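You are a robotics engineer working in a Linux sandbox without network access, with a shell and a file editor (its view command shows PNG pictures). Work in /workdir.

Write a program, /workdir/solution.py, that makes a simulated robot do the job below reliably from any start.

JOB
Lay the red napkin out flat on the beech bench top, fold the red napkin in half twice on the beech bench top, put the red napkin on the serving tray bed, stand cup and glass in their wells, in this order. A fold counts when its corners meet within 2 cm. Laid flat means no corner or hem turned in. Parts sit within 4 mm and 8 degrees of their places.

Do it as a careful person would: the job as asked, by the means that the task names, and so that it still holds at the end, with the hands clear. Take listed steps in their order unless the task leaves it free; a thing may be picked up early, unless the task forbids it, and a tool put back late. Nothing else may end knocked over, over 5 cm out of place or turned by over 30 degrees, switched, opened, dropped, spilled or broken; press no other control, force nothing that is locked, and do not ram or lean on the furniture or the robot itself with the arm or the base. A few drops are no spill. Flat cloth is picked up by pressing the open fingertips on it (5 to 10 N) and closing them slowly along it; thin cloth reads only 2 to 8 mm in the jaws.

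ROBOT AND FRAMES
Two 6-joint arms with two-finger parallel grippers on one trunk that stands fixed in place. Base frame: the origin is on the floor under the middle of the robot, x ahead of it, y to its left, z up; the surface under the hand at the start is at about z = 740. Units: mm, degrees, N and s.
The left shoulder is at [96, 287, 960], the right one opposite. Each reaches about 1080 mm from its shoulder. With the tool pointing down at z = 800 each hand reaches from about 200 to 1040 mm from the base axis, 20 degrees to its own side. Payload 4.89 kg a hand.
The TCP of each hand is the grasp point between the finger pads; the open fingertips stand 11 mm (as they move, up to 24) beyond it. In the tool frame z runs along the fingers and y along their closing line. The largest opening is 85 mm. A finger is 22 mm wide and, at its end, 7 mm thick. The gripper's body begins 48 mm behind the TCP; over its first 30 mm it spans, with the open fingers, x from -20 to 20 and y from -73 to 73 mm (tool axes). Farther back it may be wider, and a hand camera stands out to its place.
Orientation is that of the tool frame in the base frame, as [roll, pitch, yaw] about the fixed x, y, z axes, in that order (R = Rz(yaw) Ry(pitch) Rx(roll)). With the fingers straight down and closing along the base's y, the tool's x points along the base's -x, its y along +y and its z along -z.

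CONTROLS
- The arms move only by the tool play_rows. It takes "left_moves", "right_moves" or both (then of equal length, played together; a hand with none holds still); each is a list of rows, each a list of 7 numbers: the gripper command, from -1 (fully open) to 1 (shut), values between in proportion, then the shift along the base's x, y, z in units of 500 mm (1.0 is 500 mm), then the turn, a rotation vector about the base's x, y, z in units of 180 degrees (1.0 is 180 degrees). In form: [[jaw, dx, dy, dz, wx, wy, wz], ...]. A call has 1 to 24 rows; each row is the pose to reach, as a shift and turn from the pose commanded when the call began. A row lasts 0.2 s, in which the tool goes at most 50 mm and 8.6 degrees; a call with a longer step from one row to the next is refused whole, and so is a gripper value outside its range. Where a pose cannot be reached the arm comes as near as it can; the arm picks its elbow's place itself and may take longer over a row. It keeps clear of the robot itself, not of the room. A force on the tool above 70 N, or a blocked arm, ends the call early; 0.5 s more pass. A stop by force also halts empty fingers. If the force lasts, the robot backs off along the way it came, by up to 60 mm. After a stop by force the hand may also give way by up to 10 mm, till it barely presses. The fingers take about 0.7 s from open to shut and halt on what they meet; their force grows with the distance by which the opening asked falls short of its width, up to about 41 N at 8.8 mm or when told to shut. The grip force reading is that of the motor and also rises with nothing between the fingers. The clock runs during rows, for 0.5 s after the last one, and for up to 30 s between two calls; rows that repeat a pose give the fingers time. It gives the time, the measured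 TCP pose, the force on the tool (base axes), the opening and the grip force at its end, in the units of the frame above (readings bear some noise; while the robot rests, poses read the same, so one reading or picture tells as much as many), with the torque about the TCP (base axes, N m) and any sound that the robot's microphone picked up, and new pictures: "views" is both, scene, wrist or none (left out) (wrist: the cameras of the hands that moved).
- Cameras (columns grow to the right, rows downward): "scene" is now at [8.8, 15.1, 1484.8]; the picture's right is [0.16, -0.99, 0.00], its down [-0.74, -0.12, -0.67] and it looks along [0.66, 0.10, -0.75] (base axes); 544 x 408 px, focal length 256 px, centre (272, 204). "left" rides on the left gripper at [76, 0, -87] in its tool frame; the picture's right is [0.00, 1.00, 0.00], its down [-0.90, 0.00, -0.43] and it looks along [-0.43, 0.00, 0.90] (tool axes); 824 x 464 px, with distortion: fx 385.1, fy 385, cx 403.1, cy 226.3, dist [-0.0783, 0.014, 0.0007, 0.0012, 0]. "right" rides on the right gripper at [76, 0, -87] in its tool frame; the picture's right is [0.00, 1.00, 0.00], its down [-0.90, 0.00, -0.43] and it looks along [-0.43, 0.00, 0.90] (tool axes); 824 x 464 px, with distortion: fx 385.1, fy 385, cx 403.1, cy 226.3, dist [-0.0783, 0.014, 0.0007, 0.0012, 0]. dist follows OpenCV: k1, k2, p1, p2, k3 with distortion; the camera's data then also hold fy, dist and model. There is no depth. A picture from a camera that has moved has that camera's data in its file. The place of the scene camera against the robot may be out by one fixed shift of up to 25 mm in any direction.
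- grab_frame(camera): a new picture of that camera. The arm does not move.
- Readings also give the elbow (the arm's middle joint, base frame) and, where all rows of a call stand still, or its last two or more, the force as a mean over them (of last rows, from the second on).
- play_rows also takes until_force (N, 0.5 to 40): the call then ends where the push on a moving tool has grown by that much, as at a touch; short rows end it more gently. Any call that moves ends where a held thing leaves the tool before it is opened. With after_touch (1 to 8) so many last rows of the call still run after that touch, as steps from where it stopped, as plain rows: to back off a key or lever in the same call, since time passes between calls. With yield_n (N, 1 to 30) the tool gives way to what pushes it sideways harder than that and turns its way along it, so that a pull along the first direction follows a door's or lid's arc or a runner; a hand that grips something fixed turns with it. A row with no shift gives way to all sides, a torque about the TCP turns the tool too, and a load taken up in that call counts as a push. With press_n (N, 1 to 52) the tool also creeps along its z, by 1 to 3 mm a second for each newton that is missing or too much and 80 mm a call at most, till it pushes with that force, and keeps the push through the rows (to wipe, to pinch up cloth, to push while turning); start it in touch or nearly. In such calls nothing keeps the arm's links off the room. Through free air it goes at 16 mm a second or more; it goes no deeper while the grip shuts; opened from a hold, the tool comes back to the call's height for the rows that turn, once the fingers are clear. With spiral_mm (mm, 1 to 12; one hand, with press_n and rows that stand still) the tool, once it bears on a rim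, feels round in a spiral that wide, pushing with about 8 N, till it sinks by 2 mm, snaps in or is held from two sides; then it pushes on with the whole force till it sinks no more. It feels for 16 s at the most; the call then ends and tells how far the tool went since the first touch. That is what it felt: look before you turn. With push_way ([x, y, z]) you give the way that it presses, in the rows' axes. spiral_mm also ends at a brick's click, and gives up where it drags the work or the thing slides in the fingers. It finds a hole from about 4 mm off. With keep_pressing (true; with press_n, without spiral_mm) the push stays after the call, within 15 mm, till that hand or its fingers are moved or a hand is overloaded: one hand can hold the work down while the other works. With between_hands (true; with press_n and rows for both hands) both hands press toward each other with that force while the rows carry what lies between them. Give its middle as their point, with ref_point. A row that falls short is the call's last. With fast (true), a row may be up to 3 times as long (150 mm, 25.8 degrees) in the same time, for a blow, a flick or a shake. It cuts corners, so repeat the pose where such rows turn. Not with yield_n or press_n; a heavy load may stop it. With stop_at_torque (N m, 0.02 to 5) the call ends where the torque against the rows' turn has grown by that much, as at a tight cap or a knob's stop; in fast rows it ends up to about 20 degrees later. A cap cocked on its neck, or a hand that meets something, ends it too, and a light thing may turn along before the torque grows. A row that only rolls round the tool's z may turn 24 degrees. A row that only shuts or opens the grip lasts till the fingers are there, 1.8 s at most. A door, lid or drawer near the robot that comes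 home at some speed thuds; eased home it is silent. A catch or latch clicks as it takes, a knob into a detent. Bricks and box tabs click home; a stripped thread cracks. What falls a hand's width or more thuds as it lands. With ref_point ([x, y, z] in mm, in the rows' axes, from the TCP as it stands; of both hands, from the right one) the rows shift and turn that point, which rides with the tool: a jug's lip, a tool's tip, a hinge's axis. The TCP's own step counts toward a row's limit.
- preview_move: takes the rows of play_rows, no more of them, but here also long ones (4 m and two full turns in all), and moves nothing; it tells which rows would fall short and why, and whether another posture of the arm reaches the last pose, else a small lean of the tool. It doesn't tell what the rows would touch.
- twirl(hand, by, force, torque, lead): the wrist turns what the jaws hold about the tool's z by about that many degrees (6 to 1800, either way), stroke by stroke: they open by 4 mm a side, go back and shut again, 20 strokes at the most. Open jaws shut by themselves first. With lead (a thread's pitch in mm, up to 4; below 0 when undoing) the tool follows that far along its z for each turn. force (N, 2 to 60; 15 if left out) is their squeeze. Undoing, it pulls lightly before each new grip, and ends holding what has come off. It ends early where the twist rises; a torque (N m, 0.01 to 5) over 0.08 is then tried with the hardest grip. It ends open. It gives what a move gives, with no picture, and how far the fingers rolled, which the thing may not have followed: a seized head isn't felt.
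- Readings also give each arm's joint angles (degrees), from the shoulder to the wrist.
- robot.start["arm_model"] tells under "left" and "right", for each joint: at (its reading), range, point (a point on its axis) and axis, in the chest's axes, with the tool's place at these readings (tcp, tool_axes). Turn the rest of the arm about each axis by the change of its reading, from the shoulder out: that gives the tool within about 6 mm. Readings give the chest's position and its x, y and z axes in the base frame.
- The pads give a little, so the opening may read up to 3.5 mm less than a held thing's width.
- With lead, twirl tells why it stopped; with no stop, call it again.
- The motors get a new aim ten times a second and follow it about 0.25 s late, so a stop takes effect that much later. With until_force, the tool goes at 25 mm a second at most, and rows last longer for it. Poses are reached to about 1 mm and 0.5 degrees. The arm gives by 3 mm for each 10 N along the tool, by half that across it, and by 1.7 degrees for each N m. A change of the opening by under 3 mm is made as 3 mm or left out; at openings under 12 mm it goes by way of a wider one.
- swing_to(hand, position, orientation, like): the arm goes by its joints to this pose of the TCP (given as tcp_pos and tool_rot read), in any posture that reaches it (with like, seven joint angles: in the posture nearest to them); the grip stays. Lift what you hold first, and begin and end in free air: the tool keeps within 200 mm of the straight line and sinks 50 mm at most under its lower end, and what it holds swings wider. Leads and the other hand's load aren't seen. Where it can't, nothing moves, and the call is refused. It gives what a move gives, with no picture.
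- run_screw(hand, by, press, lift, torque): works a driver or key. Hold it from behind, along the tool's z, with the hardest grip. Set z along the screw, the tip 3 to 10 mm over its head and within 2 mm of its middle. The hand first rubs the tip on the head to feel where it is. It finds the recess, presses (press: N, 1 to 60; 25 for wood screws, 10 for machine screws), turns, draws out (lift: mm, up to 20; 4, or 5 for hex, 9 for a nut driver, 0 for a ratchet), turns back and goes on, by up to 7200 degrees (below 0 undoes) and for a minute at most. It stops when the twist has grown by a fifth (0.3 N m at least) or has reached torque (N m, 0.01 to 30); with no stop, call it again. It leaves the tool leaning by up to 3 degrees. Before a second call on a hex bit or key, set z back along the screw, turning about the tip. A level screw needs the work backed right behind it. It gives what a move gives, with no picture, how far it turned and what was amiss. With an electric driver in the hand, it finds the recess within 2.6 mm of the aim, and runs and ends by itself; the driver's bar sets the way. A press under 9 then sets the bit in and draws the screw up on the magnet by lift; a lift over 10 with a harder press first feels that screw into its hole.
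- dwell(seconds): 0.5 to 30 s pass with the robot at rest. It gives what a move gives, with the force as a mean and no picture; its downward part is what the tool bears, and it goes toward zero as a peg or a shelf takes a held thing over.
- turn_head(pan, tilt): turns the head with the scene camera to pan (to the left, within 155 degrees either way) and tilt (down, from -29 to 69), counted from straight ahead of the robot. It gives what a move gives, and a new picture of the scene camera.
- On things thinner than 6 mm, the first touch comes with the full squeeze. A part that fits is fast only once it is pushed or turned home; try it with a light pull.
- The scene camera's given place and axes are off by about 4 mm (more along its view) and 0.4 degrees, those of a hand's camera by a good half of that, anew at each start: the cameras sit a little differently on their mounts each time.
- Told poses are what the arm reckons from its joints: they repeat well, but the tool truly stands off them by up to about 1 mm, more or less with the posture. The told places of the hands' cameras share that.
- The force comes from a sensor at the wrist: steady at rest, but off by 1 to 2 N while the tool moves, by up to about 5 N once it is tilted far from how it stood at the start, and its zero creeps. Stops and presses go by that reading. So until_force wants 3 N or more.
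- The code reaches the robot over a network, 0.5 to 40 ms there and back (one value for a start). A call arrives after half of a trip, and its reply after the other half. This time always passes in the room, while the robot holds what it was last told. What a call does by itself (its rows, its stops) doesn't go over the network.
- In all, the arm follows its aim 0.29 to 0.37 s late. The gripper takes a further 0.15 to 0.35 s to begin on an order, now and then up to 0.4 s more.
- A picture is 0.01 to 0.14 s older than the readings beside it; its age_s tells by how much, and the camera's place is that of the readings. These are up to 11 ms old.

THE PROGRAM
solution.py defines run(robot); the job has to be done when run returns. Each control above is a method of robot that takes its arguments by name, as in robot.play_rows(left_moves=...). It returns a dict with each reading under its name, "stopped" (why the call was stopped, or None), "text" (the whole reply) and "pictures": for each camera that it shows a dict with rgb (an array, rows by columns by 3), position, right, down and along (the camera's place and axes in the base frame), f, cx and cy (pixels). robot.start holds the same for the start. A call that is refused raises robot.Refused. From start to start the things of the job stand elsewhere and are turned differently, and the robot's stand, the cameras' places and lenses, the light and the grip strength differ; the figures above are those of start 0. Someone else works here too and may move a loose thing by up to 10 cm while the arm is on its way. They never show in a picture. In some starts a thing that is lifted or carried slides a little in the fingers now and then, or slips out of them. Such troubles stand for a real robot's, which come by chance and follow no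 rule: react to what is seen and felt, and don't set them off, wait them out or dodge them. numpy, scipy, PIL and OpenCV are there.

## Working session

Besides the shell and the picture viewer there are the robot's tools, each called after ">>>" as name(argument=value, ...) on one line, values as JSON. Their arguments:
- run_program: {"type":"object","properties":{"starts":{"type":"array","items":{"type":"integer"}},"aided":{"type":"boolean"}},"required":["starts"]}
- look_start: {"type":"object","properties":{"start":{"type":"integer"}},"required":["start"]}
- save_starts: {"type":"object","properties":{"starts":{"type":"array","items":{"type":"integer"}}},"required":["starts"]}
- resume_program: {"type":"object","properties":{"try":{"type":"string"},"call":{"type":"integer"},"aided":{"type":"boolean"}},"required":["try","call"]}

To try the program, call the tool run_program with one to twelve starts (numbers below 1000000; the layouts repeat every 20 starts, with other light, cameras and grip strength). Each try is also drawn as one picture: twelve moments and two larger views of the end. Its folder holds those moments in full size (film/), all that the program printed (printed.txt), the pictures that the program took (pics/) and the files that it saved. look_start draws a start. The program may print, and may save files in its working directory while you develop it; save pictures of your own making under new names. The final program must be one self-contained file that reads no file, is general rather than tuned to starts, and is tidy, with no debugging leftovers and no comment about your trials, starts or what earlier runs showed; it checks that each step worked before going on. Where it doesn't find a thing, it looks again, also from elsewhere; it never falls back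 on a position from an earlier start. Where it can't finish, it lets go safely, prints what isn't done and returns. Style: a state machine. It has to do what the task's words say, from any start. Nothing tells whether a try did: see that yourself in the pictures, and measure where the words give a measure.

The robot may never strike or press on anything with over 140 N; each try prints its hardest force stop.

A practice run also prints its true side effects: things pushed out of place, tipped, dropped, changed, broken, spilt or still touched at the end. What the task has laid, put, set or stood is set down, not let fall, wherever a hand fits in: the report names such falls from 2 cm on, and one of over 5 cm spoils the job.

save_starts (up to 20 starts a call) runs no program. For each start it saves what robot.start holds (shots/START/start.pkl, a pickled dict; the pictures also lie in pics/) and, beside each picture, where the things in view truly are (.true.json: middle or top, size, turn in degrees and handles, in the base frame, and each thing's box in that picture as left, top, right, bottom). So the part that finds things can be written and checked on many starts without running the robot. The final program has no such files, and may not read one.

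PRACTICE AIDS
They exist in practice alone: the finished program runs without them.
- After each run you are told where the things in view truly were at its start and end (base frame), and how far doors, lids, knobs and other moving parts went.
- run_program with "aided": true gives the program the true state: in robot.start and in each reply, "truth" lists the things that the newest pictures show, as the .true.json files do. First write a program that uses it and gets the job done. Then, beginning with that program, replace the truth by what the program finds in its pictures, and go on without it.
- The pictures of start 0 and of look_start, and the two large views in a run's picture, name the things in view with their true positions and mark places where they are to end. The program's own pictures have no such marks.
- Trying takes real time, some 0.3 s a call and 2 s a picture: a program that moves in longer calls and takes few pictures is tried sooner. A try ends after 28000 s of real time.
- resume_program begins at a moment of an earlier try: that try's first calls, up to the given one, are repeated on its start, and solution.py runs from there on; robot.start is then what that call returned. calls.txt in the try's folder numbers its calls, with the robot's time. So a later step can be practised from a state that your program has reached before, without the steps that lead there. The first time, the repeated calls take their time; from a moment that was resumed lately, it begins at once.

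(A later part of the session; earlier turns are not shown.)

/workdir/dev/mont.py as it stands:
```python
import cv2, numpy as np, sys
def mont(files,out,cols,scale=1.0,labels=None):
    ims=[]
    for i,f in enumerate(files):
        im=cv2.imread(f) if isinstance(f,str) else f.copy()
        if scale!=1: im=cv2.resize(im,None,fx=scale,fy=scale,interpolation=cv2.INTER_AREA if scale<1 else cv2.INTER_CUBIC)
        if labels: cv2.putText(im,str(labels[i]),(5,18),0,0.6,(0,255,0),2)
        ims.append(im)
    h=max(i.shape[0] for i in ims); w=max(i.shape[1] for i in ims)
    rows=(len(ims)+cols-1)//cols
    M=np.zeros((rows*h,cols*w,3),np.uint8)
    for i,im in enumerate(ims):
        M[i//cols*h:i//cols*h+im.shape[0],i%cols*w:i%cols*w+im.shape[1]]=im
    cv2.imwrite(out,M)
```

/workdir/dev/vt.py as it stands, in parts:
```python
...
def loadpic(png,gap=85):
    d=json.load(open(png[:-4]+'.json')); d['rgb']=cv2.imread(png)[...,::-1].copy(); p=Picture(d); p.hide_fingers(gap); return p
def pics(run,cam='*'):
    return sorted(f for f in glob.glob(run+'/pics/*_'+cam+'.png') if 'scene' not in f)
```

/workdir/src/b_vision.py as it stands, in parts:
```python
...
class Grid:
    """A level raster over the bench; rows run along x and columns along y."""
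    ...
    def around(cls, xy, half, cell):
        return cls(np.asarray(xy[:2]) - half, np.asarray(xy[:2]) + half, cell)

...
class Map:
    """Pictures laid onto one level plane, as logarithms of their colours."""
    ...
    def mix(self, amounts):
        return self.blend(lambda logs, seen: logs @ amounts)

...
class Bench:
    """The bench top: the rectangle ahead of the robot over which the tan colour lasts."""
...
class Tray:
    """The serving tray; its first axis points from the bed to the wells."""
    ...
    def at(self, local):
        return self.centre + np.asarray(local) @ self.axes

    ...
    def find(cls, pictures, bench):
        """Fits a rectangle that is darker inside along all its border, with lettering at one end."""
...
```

```bash
cd /workdir; cat runs/050_start10/log.txt | cut -c1-250 | grep -v circle | head -130
```

```text
variant {}
== survey 0.0
  tray score 0.66 0.62
  glass score 0.178 0.068
layout [ 486. -442.] [1274.  750.] [786. 214.] 78 [ 673.5 -221.5] [ 577.5 -383.5] [ 873.9 -301. ] [ 686. -192.]
== prepare 4.5
calibrated left [871.1 334.5   0.3  -0.7] [-0.1 -0. ] misfit 0.18
calibrated right [ 579.2 -387.2   -2.7    2.3] [-0.   0.1] misfit 0.15
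== clear_workplace 45.0
gripped glass t 57.2 | l [865.4, 369.5, 819.9, 92.5, 0.6, -12.1] F[0.0, 0.1, -0.3] gap 85.3 ff 0.0 | r [579.6, -386.9, 788.3, -15.0, -0.1, 0.0] F[0.1, 0.6, 0.6] gap 50.7 ff 24.2
touched 0.3 t 62.3 | l [865.4, 369.5, 819.9, 92.5, 0.6, -12.1] F[-0.7, -0.1, -0.7] gap 85.3 ff 0.1 | r [545.6, -171.8, 788.3, -15.0, -0.1, -0.1] F[-0.1, -0.2, 0.2] gap 50.7 ff 24.0
== clear_workplace 65.8
gripped glass t 79.0 | l [545.7, -172.4, 788.5, -45.3, 0.3, -0.3] F[0.5, 0.3, 0.2] gap 50.7 ff 24.1 | r [430.4, -479.7, 1059.9, -0.1, -0.3, -0.1] F[0.1, 0.4, -0.2] gap 84.8 ff 0.1
touched 0.8 t 88.8 | l [546.4, 323.4, 788.8, -25.1, -0.1, -0.0] F[-0.6, -0.3, -0.6] gap 50.7 ff 23.7 | r [430.4, -479.7, 1059.9, -0.1, -0.3, -0.1] F[0.0, 0.1, -0.2] gap 84.8 ff 0.0
== clear_workplace 92.5
gripped cup t 104.0 | l [546.2, 322.7, 843.8, -25.1, -0.1, -0.0] F[-0.6, 0.0, -0.5] gap 80.9 ff 0.1 | r [669.5, -222.3, 767.2, -15.3, 0.2, -0.3] F[-0.6, -0.1, 0.3] gap 55.1 ff 16.5
touched 0.3 t 108.0 | l [546.2, 322.7, 843.8, -25.1, -0.1, -0.0] F[-0.5, 0.0, -0.7] gap 80.9 ff 0.0 | r [606.4, -157.1, 767.3, -14.8, 0.2, 0.3] F[0.0, 0.2, 0.5] gap 55.1 ff 16.4
== clear_workplace 111.2
gripped cup t 123.3 | l [605.8, -157.1, 766.7, -30.0, 0.0, -0.1] F[-0.9, -0.1, 0.2] gap 54.3 ff 15.9 | r [430.7, -480.0, 1059.7, 0.2, -0.1, -0.0] F[0.1, 0.2, 0.1] gap 85.3 ff 0.0
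touched 0.0 t 139.8 | l [620.9, 442.8, 767.0, -1.9, -0.1, 0.1] F[-0.2, 0.0, -0.5] gap 54.3 ff 15.9 | r [430.7, -480.1, 1059.7, 0.2, -0.1, -0.0] F[-0.3, 0.3, 0.1] gap 85.3 ff 0.0
== clear_workplace 143.2
== inspect 143.2
quad share 0.374 sides [282.5 266.8 248.8  82.7] diag [291.3 317. ] blunt [ 3.2 20.1  6.5  2.6] dents [22.6  1.5  5.8  1.8] corners [[1014.0, -214.0], [732.0, -199.0], [835.0, -444.0], [1034.0, -295.0]]
T inspected t 147.3 [[797, -185, 741], [936, -363, 757], [876, -260, 753], [997, -290, 749]] open 0.37 top 779.0 pairs [ 95.5 109.6 226.4]
== pick_tip 147.3
pinched t 157.1 | l [621.0, 442.6, 822.1, -1.8, -0.1, 0.1] F[-0.2, 0.0, -0.5] gap 79.6 ff 0.1 | r [785.9, -202.3, 740.7, -27.9, -0.0, 0.1] F[-0.2, 0.0, 6.3] gap 2.1 ff 27.8
== hang_from_one 157.1
lay [ 746. -212.] 0.0
T hang t 165.7 [[491, -213, 1241], [484, -206, 940], [522, -207, 778], [488, -202, 931]] open 0.09 top 1255.0 pairs [ 10.6 156.8 464.1]
T laid t 172.6 [[982, -214, 770], [792, -166, 741], [567, -195, 742], [709, -214, 750]] open 0.32 top 784.0 pairs [ 96.3 143.5 416.4]
tail [ 569.5 -192. ] 409
pinched t 191.9 | l [589.3, -194.6, 741.5, -97.9, 0.4, 0.0] F[0.5, -0.7, 8.0] gap 1.6 ff 27.8 | r [977.9, -212.6, 770.1, -27.8, 7.5, 1.8] F[-0.9, 0.7, 0.2] gap 2.1 ff 27.9
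== hang_from_one 194.4
lay [ 746. -122.] 29.999999999999996
T hang t 205.3 [[547, -268, 772], [447, -253, 897], [521, -249, 1242], [540, -220, 949]] open 0.08 top 1245.0 pairs [111.5 160.8 471.1]
T laid t 212.5 [[595, -261, 750], [675, -144, 742], [947, -5, 772], [785, -82, 740]] open 0.33 top 777.0 pairs [126.3 142.  435.8]
tail [ 595.3 -261.2] 435
pinched t 224.2 | l [947.1, -5.6, 770.0, -97.9, 18.1, -8.6] F[-0.1, -1.4, 0.2] gap 1.6 ff 28.4 | r [656.2, -173.2, 741.2, 40.5, 0.4, -0.3] F[-0.2, -0.4, 8.6] gap 2.3 ff 26.7
== hang_from_slant 224.2
lay [ 686. -182.] 0.0
T hang t 231.3 [[447, -430, 1060], [437, -224, 836], [473, -14, 1106], [473, -242, 924]] open 0.17 top 1125.0 pairs [ 96.8 233.5 419.3]
T laid t 236.5 [[823, -439, 769], [575, -233, 741], [837, -13, 766], [677, -245, 741]] open 0.53 top 789.0 pairs [102.7 244.4 426.2]
tail [ 575.5 -234. ] 343
pinched t 250.7 | l [837.8, -13.9, 765.1, -37.7, 0.0, -0.1] F[-1.0, -0.8, -0.7] gap 1.3 ff 28.2 | r [595.3, -232.9, 740.1, 92.8, 0.5, 0.2] F[1.9, 0.5, 8.5] gap 2.1 ff 28.2
== hang_from_corners 250.7
lay [ 686. -182.] 0.0
T hang t 257.5 [[501, -368, 808], [479, -346, 1111], [481, -19, 1115], [452, -27, 814]] open 0.13 top 1130.0 pairs [302.5 304.6 465.2]
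T laid t 262.6 [[585, -385, 754], [856, -345, 751], [856, -20, 751], [560, -39, 741]] open 0.82 top 772.0 pairs [274.  296.8 454.6]
== inspect 265.7
quad share 0.825 sides [281.4 351.  294.6 342.7] diag [448.3 453.2] blunt [1.5 3.  1.  0.5] dents [3.7 9.5 9.5 1.5] corners [[840.0, -24.0], [559.0, -38.0], [580.0, -389.0], [873.0, -365.0]]
T inspected t 274.5 [[585, -385, 754], [844, -356, 741], [810, -40, 779], [560, -39, 741]] open 0.82 top 779.0 pairs [252.9 260.9 425.6]
== relay 274.5
relay side 3 [29.1  9.1 24.8  5.2] [ 686. -182.] 0.0
  differs 49.5
pinched t 289.8 | l [832.8, -41.2, 741.6, -84.7, 0.0, -0.3] F[-0.2, -1.5, 8.3] gap 2.9 ff 12.1 | r [860.2, -350.4, 741.0, 95.5, 0.1, -0.2] F[0.9, 0.7, 7.5] gap 7.3 ff 20.4
T hang t 295.4 [[475, -359, 836], [483, -338, 1099], [484, -26, 1099], [477, -14, 828]] open 0.09 top 1123.0 pairs [264.  271.4 424.4]
stretched from 311 to 316 t 296.8 | l [484.2, -23.8, 1099.7, -90.5, -0.2, 0.5] F[0.2, -3.0, -0.6] gap 2.9 ff 11.2 | r [482.7, -339.9, 1099.8, 89.7, -0.3, 0.3] F[-0.2, 2.8, 0.0] gap 7.3 ff 19.8
== inspect 304.4
quad share 0.823 sides [288.8 351.8 288.4 340.4] diag [452.7 448.6] blunt [3.1 3.  4.8 0.9] dents [ 2.6 10.9  9.3  6.6] corners [[871.0, -13.0], [582.0, -13.0], [586.0, -365.0], [874.0, -354.0]]
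T inspected t 308.8 [[592, -361, 755], [845, -340, 741], [844, -24, 752], [584, -14, 741]] open 0.82 top 763.0 pairs [254.3 260.4 420.8]
== relay 308.8
relay side 3 [27.8 13.9 30.9 10.6] [ 686. -182.] 0.0
  differs 0.0
pinched t 321.4 | l [862.2, -30.7, 742.0, -90.0, -0.1, -8.0] F[-1.5, 0.2, 7.8] gap 2.9 ff 11.2 | r [862.7, -337.1, 740.7, 90.2, -0.2, -0.0] F[-1.4, -0.1, 7.9] gap 9.9 ff 27.0
T hang t 327.8 [[463, -359, 840], [481, -345, 1091], [484, -25, 1099], [478, -14, 834]] open 0.1 top 1130.0 pairs [252.  265.3 423.2]
stretched from 310 to 317 t 329.4 | l [485.4, -23.8, 1099.5, -90.0, 0.0, -0.1] F[-0.5, -2.8, -0.8] gap 2.9 ff 10.6 | r [483.9, -341.2, 1100.5, 90.1, 0.1, 0.1] F[0.3, 2.4, 0.1] gap 9.1 ff 24.5
== inspect 337.9
quad share 0.827 sides [287.7 351.3 286.6 346.1] diag [455.6 447.9] blunt [1.2 3.1 4.4 0.9] dents [ 3.4 10.1 10.4  3.2] corners [[867.0, -2.0], [580.0, -12.0], [589.0, -363.0], [875.0, -348.0]]
T inspected t 342.3 [[596, -359, 755], [841, -336, 742], [841, -12, 754], [581, -12, 741]] open 0.81 top 764.0 pairs [246.4 260.3 424.8]
== relay 342.3
relay side 3 [26.8 13.  31.6  5. ] [ 686. -182.] 0.0
  differs 0.0
pinched t 351.2 | l [858.3, -19.2, 741.7, -88.7, 0.3, -0.4] F[-0.9, -1.7, 8.2] gap 8.8 ff 21.3 | r [865.1, -331.7, 740.7, 91.4, 0.1, 0.2] F[0.9, 0.4, 8.3] gap 3.6 ff 27.9
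T hang t 356.8 [[481, -374, 839], [481, -341, 1096], [482, -24, 1099], [483, -24, 824]] open 0.09 top 1123.0 pairs [259.1 275.  436. ]
stretched from 317 to 319 t 357.6 | l [484.9, -22.4, 1099.4, -90.3, -0.3, 0.3] F[-0.5, -1.0, -0.5] gap 8.3 ff 20.4 | r [482.4, -341.1, 1100.5, 89.9, -0.3, 0.1] F[-0.5, 0.2, 0.0] gap 3.1 ff 28.0
== inspect 365.3
quad share 0.843 sides [302.2 353.2 286.4 351. ] diag [468.7 448.7] blunt [2.5 3.1 5.1 2.6] dents [ 3.5  9.3 10.3  2.5] corners [[877.0, -8.0], [575.0, -23.0], [587.0, -376.0], [873.0, -359.0]]
T inspected t 369.6 [[594, -371, 754], [842, -343, 741], [850, -20, 751], [576, -23, 741]] open 0.82 top 764.0 pairs [249.9 274.2 434.4]
== relay 369.6
relay side 3 [23.3 14.  34.1  6.7] [ 686. -182.] 0.0
  differs 0.0
pinched t 378.0 | l [867.1, -25.6, 742.5, -91.4, 0.0, -7.8] F[-2.7, 1.1, 7.8] gap 7.3 ff 27.9 | r [860.9, -342.3, 740.9, 88.8, -0.1, -0.1] F[-1.6, -0.4, 7.7] gap 10.9 ff 28.2
T hang t 383.8 [[468, -366, 834], [480, -341, 1096], [485, -26, 1099], [479, -22, 817]] open 0.11 top 1123.0 pairs [263.5 282.1 431.4]
== inspect 391.4
quad share 0.839 sides [308.3 352.6 292.3 346. ] diag [470.2 450.6] blunt [2.6 2.5 5.7 2.7] dents [ 3.6  9.7 10.5  8.6] corners [[883.0, -11.0], [575.0, -16.0], [579.0, -369.0], [871.0, -357.0]]
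T inspected t 395.8 [[587, -365, 754], [845, -343, 741], [860, -15, 745], [577, -17, 741]] open 0.82 top 757.0 pairs [259.3 283.  444. ]
== pick_tip 395.8
pinched t 405.0 | l [853.2, -22.9, 838.6, -90.3, 3.4, -2.2] F[-0.2, -0.4, -0.4] gap 40.3 ff 0.0 | r [591.4, -31.3, 740.0, 53.3, 0.1, 0.1] F[0.2, -0.4, 7.1] gap 2.1 ff 28.4
== hang_from_one 405.0
lay [ 746. -212.] 0.0
T hang t 415.1 [[419, -149, 948], [559, -227, 807], [421, -131, 977], [486, -213, 1246]] open 0.16 top 1260.0 pairs [ 34.2 213.5 445.2]
T laid t 422.4 [[674, -169, 770], [627, -242, 745], [732, -143, 777], [978, -213, 775]] open 0.37 top 791.0 pairs [ 63.9  90.3 353.5]
tail [ 605.5 -222. ] 373
pinched t 441.2 | l [625.1, -224.1, 741.2, -93.2, 0.2, -0.1] F[0.5, 0.0, 8.1] gap 2.1 ff 27.4 | r [978.4, -212.2, 769.6, 53.4, 8.0, 1.7] F[-0.4, 0.3, 0.2] gap 2.1 ff 27.3
== hang_from_one 443.5
lay [ 746. -122.] 29.999999999999996
T hang t 453.4 [[570, -308, 1005], [520, -266, 1229], [516, -214, 932], [501, -254, 835]] open 0.15 top 1268.0 pairs [106.  130.7 394.6]
T laid t 460.6 [[825, -180, 741], [949, -17, 760], [741, -86, 742], [623, -106, 753]] open 0.31 top 797.0 pairs [120.2 126.1 338. ]
tail [613.3 -99.2] 347
pinched t 474.3 | l [947.1, -5.8, 770.0, -93.3, 17.8, -8.6] F[-0.6, -1.3, 0.4] gap 2.1 ff 27.9 | r [632.1, -95.8, 741.2, 99.1, 0.2, 0.3] F[0.6, 1.7, 6.7] gap 2.1 ff 25.2
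== hang_from_one 476.8
lay [ 746. -212.] 0.0
T hang t 487.0 [[527, -206, 922], [481, -236, 789], [464, -237, 952], [489, -214, 1241]] open 0.13 top 1252.0 pairs [ 76.4 143.9 452.6]
T laid t 494.0 [[687, -148, 766], [595, -236, 740], [749, -303, 757], [981, -214, 769]] open 0.34 top 785.0 pairs [129.9 167.2 387.7]
tail [ 571.5 -254. ] 410
SETBACK no edge of the napkin is within reach
== recover 498.1
== survey 503.2
  tray score 0.65 0.62
layout [ 486. -442.] [1274.  750.] [786. 210.] 80 [621. 443.] [546. 323.] [ 759.6 -235.8] [ 686. -192.]
== prepare 510.0
== clear_workplace 510.0
== inspect 510.0
quad share 0.341 sides [406.   92.2 369.9  50.4] diag [358.1 427. ] blunt [8.2 2.8 0.8 8. ] dents [ 6.6 22.3  1.6  8.3] corners [[969.0, -189.0], [568.0, -249.0], [634.0, -314.0], [994.0, -233.0]]
T inspected t 514.9 [[687, -148, 767], [595, -236, 740], [748, -305, 756], [974, -209, 741]] open 0.34 top 779.0 pairs [130.1 168.6 380. ]
== pick_tip 514.9
pinched t 527.6 | l [705.9, 450.4, 1109.0, 0.1, 0.1, -0.3] F[-0.2, -0.2, -0.4] gap 85.3 ff 0.0 | r [689.9, -168.3, 741.7, 18.5, 0.6, 0.0] F[0.4, 0.1, 8.9] gap 7.5 ff 8.4
== hang_from_one 527.6
lay [ 746. -192.] 0.0
T hang t 535.9 [[490, -191, 1267], [466, -165, 1152], [483, -194, 1058], [540, -156, 959]] open 0.12 top 1273.0 pairs [ 99.8 120.3 314. ]
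T laid t 543.1 [[978, -192, 797], [911, -147, 755], [828, -212, 766], [772, -154, 741]] open 0.22 top 804.0 pairs [ 84.4  91.  216.8]
tail [ 767.5 -166. ] 213
SETBACK no edge of the napkin is within reach
== recover 547.4
== survey 552.4
  tray score 0.65 0.63
layout [ 486. -442.] [1274.  750.] [786. 210.] 80 [621. 443.] [546. 323.] [ 894.9 -184.9] [ 686. -192.]
== prepare 558.2
== clear_workplace 558.2
== inspect 558.2
```

View /workdir/runs/050_start10/film.png

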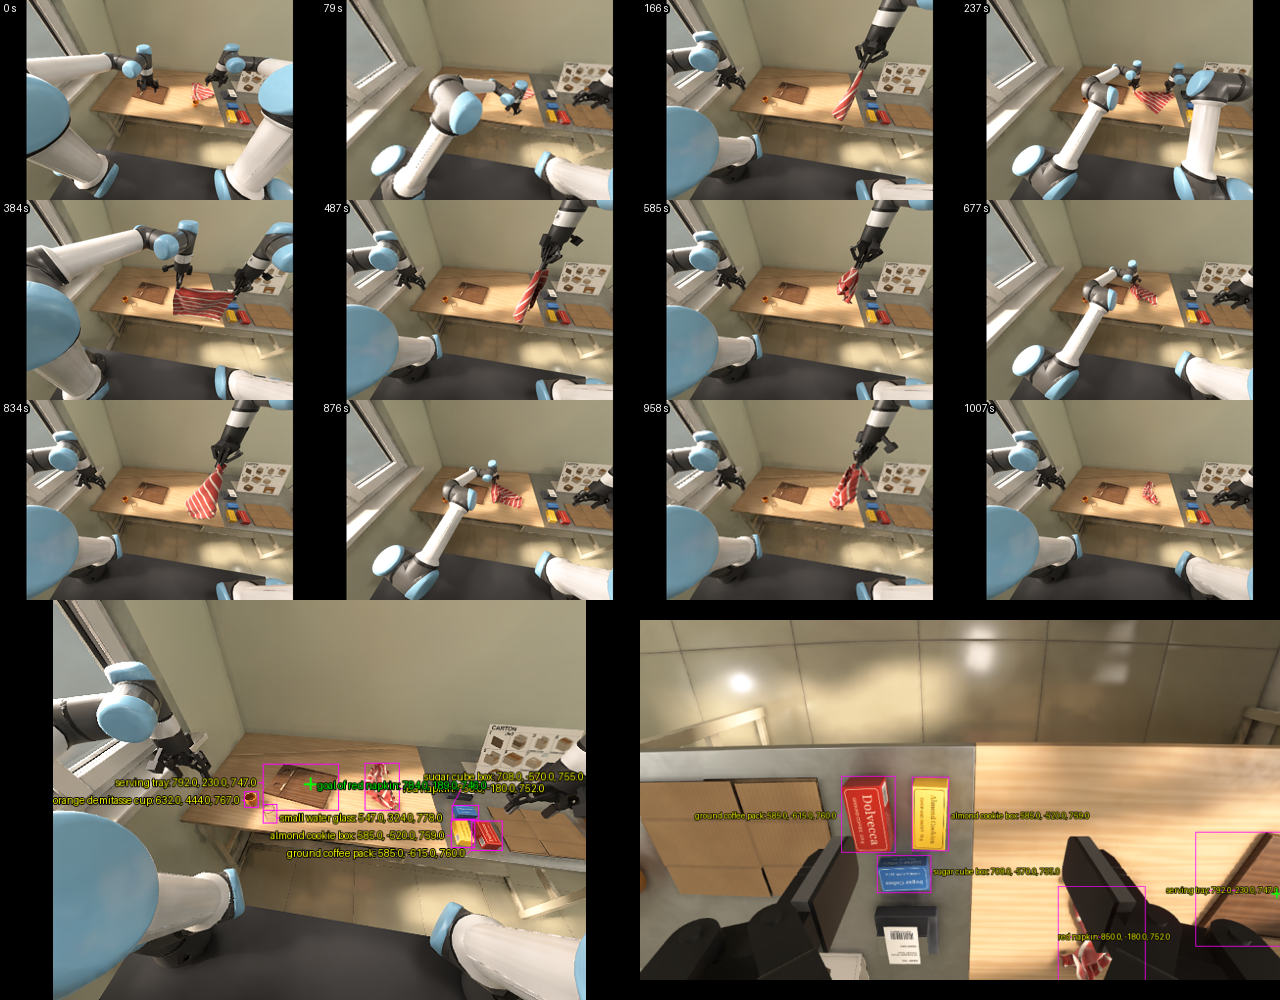

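```bash
cd /workdir; cat dev/pm.py; cat dev/vt.py; ls runs/050_start10/pics | head -120 | tr '\n' ' '; sed -n 1,140p runs/050_start10/calls.txt | cut -c1-100 | awk 'NR>40' | head -100
```

```text
import sys,glob,os
from mont import mont
# usage: pm.py rundir pattern cols scale [from] [to]
d=sys.argv[1]; d=d if os.path.isdir(d) else glob.glob('/workdir/runs/'+d+'*')[0]
fs=sorted(glob.glob(d+'/'+sys.argv[2]))
a=int(sys.argv[5]) if len(sys.argv)>5 else 0; b=int(sys.argv[6]) if len(sys.argv)>6 else None
fs=fs[a:b]
mont(fs,sys.argv[7] if len(sys.argv)>7 else '/workdir/dev/m.png',int(sys.argv[3]),float(sys.argv[4]),[os.path.basename(f)[:-4] for f in fs])
print(len(fs))
import sys,glob,json,os,pickle
for f in ('a_motion.py','dev.py','b_vision.py'): exec(open('/workdir/src/'+f).read())
log=lambda *a: None
from mont import mont
def loadpic(png,gap=85):
    d=json.load(open(png[:-4]+'.json')); d['rgb']=cv2.imread(png)[...,::-1].copy(); p=Picture(d); p.hide_fingers(gap); return p
def pics(run,cam='*'):
    return sorted(f for f in glob.glob(run+'/pics/*_'+cam+'.png') if 'scene' not in f)
000_left.json 000_left.png 000_right.json 000_right.png 000_scene.json 000_scene.png 002_left.json 002_left.png 003_right.json 003_right.png 005_left.json 005_left.png 006_right.json 006_right.png 010_left.json 010_left.png 013_left.json 013_left.png 018_left.json 018_left.png 022_left.json 022_left.png 026_right.json 026_right.png 029_right.json 029_right.png 034_right.json 034_right.png 038_right.json 038_right.png 040_right.json 040_right.png 043_right.json 043_right.png 054_right.json 054_right.png 057_left.json 057_left.png 069_right.json 069_right.png 072_right.json 072_right.png 082_right.json 082_right.png 085_left.json 085_left.png 098_right.json 098_right.png 107_scene.json 107_scene.png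 110_scene.json 110_scene.png 112_left.json 112_left.png 124_scene.json 124_scene.png 127_scene.json 127_scene.png 129_right.json 129_right.png 136_scene.json 136_scene.png 138_scene.json 138_scene.png 142_right.json 142_right.png 149_scene.json 149_scene.png 151_scene.json 151_scene.png 155_right.json 155_right.png 157_right.json 157_right.png 159_right.json 159_right.png 162_right.json 162_right.png 168_scene.json 168_scene.png 174_right.json 174_right.png 176_right.json 176_right.png 179_right.json 179_right.png 184_scene.json 184_scene.png 190_right.json 190_right.png 192_right.json 192_right.png 195_right.json 195_right.png 200_scene.json 200_scene.png 206_right.json 206_right.png 208_right.json 208_right.png 210_right.json 210_right.png 216_scene.json 216_scene.png 221_right.json 221_right.png 223_right.json 223_right.png 231_scene.json 231_scene.png 234_scene.json 234_scene.png 236_left.json 236_left.png 247_scene.json 247_scene.png 250_scene.json 250_scene.png 252_right.json 252_right.png 41 64.5 s play_rows
42 65.8 s play_rows
43 67.8 s play_rows
44 67.9 s grab_frame
45 73.0 s play_rows
46 73.0 s grab_frame
47 75.9 s play_rows
48 79.0 s play_rows
49 84.4 s play_rows
50 86.5 s play_rows
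51 88.8 s play_rows
52 91.2 s play_rows
53 92.5 s play_rows
54 95.7 s play_rows
55 95.7 s grab_frame
56 97.6 s play_rows
57 97.7 s grab_frame
58 100.7 s play_rows
59 104.0 s play_rows
60 105.6 s play_rows
61 108.0 s play_rows
62 110.0 s play_rows
63 111.2 s play_rows
64 113.3 s play_rows
65 113.3 s grab_frame
66 116.8 s play_rows
67 116.8 s grab_frame
68 119.7 s play_rows
69 123.3 s play_rows
70 128.8 s play_rows
71 134.2 s play_rows
72 137.3 s play_rows
73 139.8 s play_rows
74 142.0 s play_rows
75 143.2 s play_rows
76 147.3 s play_rows
77 147.3 s grab_frame
78 151.2 s play_rows
79 152.5 s play_rows
80 157.1 s play_rows
81 159.3 s play_rows
82 164.1 s play_rows
83 165.7 s dwell
84 165.7 s grab_frame
85 171.2 s play_rows
86 172.6 s play_rows
87 172.6 s grab_frame
88 176.8 s play_rows
89 176.9 s grab_frame
90 181.6 s play_rows
91 186.1 s play_rows
92 187.3 s play_rows
93 191.9 s play_rows
94 193.2 s play_rows
95 194.4 s play_rows
96 199.2 s play_rows
97 203.8 s play_rows
98 205.3 s dwell
99 205.4 s grab_frame
100 210.8 s play_rows
101 212.5 s play_rows
102 212.5 s grab_frame
103 215.2 s play_rows
104 215.2 s grab_frame
105 218.5 s play_rows
106 219.7 s play_rows
107 224.2 s play_rows
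108 229.8 s play_rows
109 231.3 s dwell
110 231.4 s grab_frame
111 236.5 s play_rows
112 236.6 s grab_frame
113 237.8 s play_rows
114 239.0 s play_rows
115 241.7 s play_rows
116 241.7 s grab_frame
117 244.6 s play_rows
118 245.9 s play_rows
119 250.7 s play_rows
120 256.0 s play_rows
121 257.5 s dwell
122 257.6 s grab_frame
123 262.6 s play_rows
124 262.6 s grab_frame
125 264.5 s play_rows
126 265.7 s play_rows
127 268.4 s play_rows
128 268.4 s grab_frame
129 270.3 s play_rows
130 270.3 s grab_frame
131 274.5 s play_rows
132 274.5 s grab_frame
133 280.4 s play_rows
134 280.5 s grab_frame
135 281.8 s play_rows
136 289.8 s play_rows
137 293.9 s play_rows
138 295.4 s dwell
139 295.4 s grab_frame
140 296.8 s play_rows
```

```bash
cd /workdir/dev; python3 - <<'E'
from mont import mont
d='/workdir/runs/050_start10/pics/'
n=['098_right','112_left','129_right','142_right','149_scene','151_scene','155_right','157_right','159_right','174_right','176_right','190_right']
mont([d+k+'.png' for k in n],'m.png',3,0.62,n)
E
```

```text
(no output)
```

View /workdir/dev/m.png

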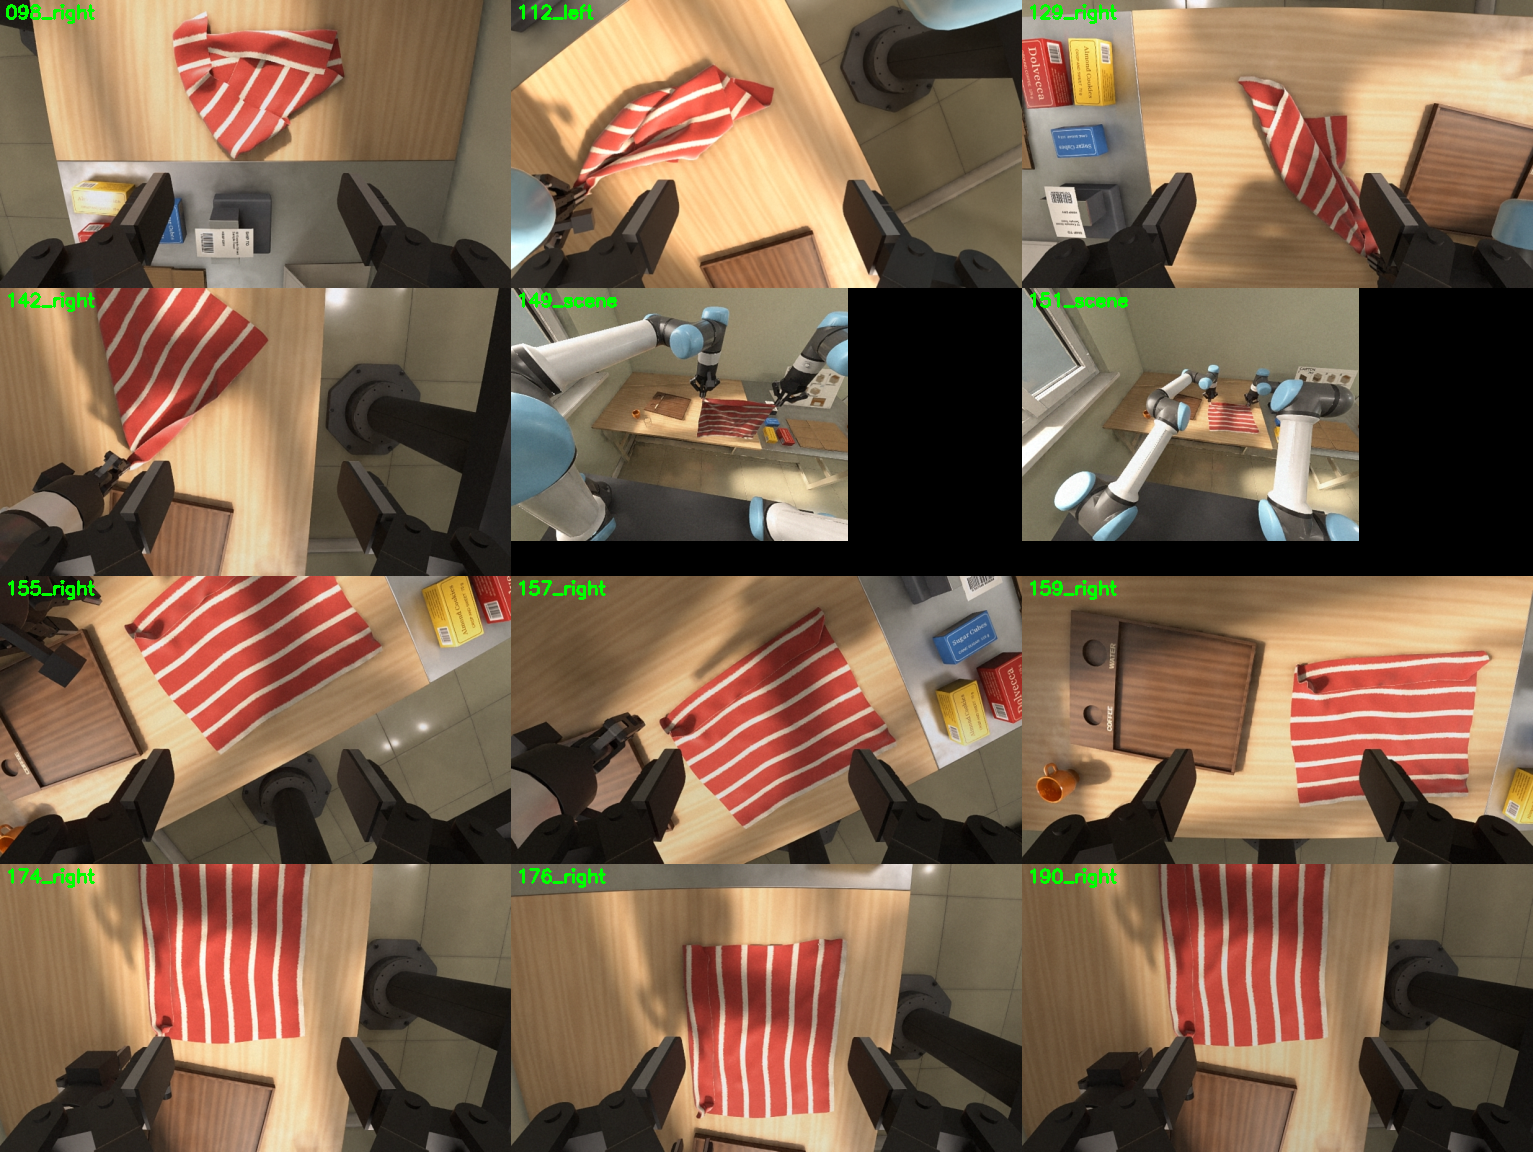

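```bash
cd /workdir; grep -n -B3 -A1 -E "inspect: |no free way|NO ROUTE|NOT FREE" runs/050_start10/log.txt | cut -c1-330 | tail -20; grep -n -B4 "no place" runs/050_start10/log.txt | cut -c1-250 | tail; cd dev; python3 - <<'E'
from vt import *
import vt
ims=[]
for s in (10,8,9):
    P=[loadpic(f) for f in pics(f'/workdir/runs/050_start{s}')[2:6]]
    b=Bench(P); t=Tray.find(P,b)
    g=Grid.around(t.centre,260,1.2); m=Map(P,g,14.)
    im=np.dstack([np.exp(m.mix(np.float32(v)))-6 for v in np.eye(3)[::-1]]).clip(0,255).astype(np.uint8)
    pts=(t.at([[165,125],[-165,125],[-165,-125],[165,-125]])-g.low)/g.cell
    im=np.ascontiguousarray(im); cv2.polylines(im,[np.int32(pts[:,::-1])],True,(0,255,0),1); ims.append(im)
cv2.imwrite('m.png',np.hstack(ims))
E
```

```text
269-tail [ 679.5 -232. ] 301
270-pinched t 982.1 | l [698.8, -228.7, 740.9, -78.9, 0.5, -0.2] F[0.8, -0.8, 8.3] gap 2.1 ff 25.2 | r [977.5, -192.4, 769.9, 36.5, 7.7, 2.0] F[-0.2, 0.3, 0.0] gap 2.1 ff 25.7
271-== hang_from_one 984.4
272:NO ROUTE {'left': array([ 698.7, -228.6,  740.9,  -78.9,    0.5,   -0.1]), 'right': array([ 966. , -194.9,  857.9,   36.4,    7.7,    2. ])} {'right': array([ 430., -480., 1060.,    0.,    0.,    0.])}
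273:SETBACK no free way for the hands
274-== recover 984.4
249-layout [ 486. -442.] [1274.  750.] [786. 210.] 80 [621. 443.] [546. 323.] [ 787.2 -228.4] [ 686. -192.]
250-== prepare 923.2
251-== clear_workplace 923.2
252-== inspect 923.2
253:SETBACK no place to look from
```

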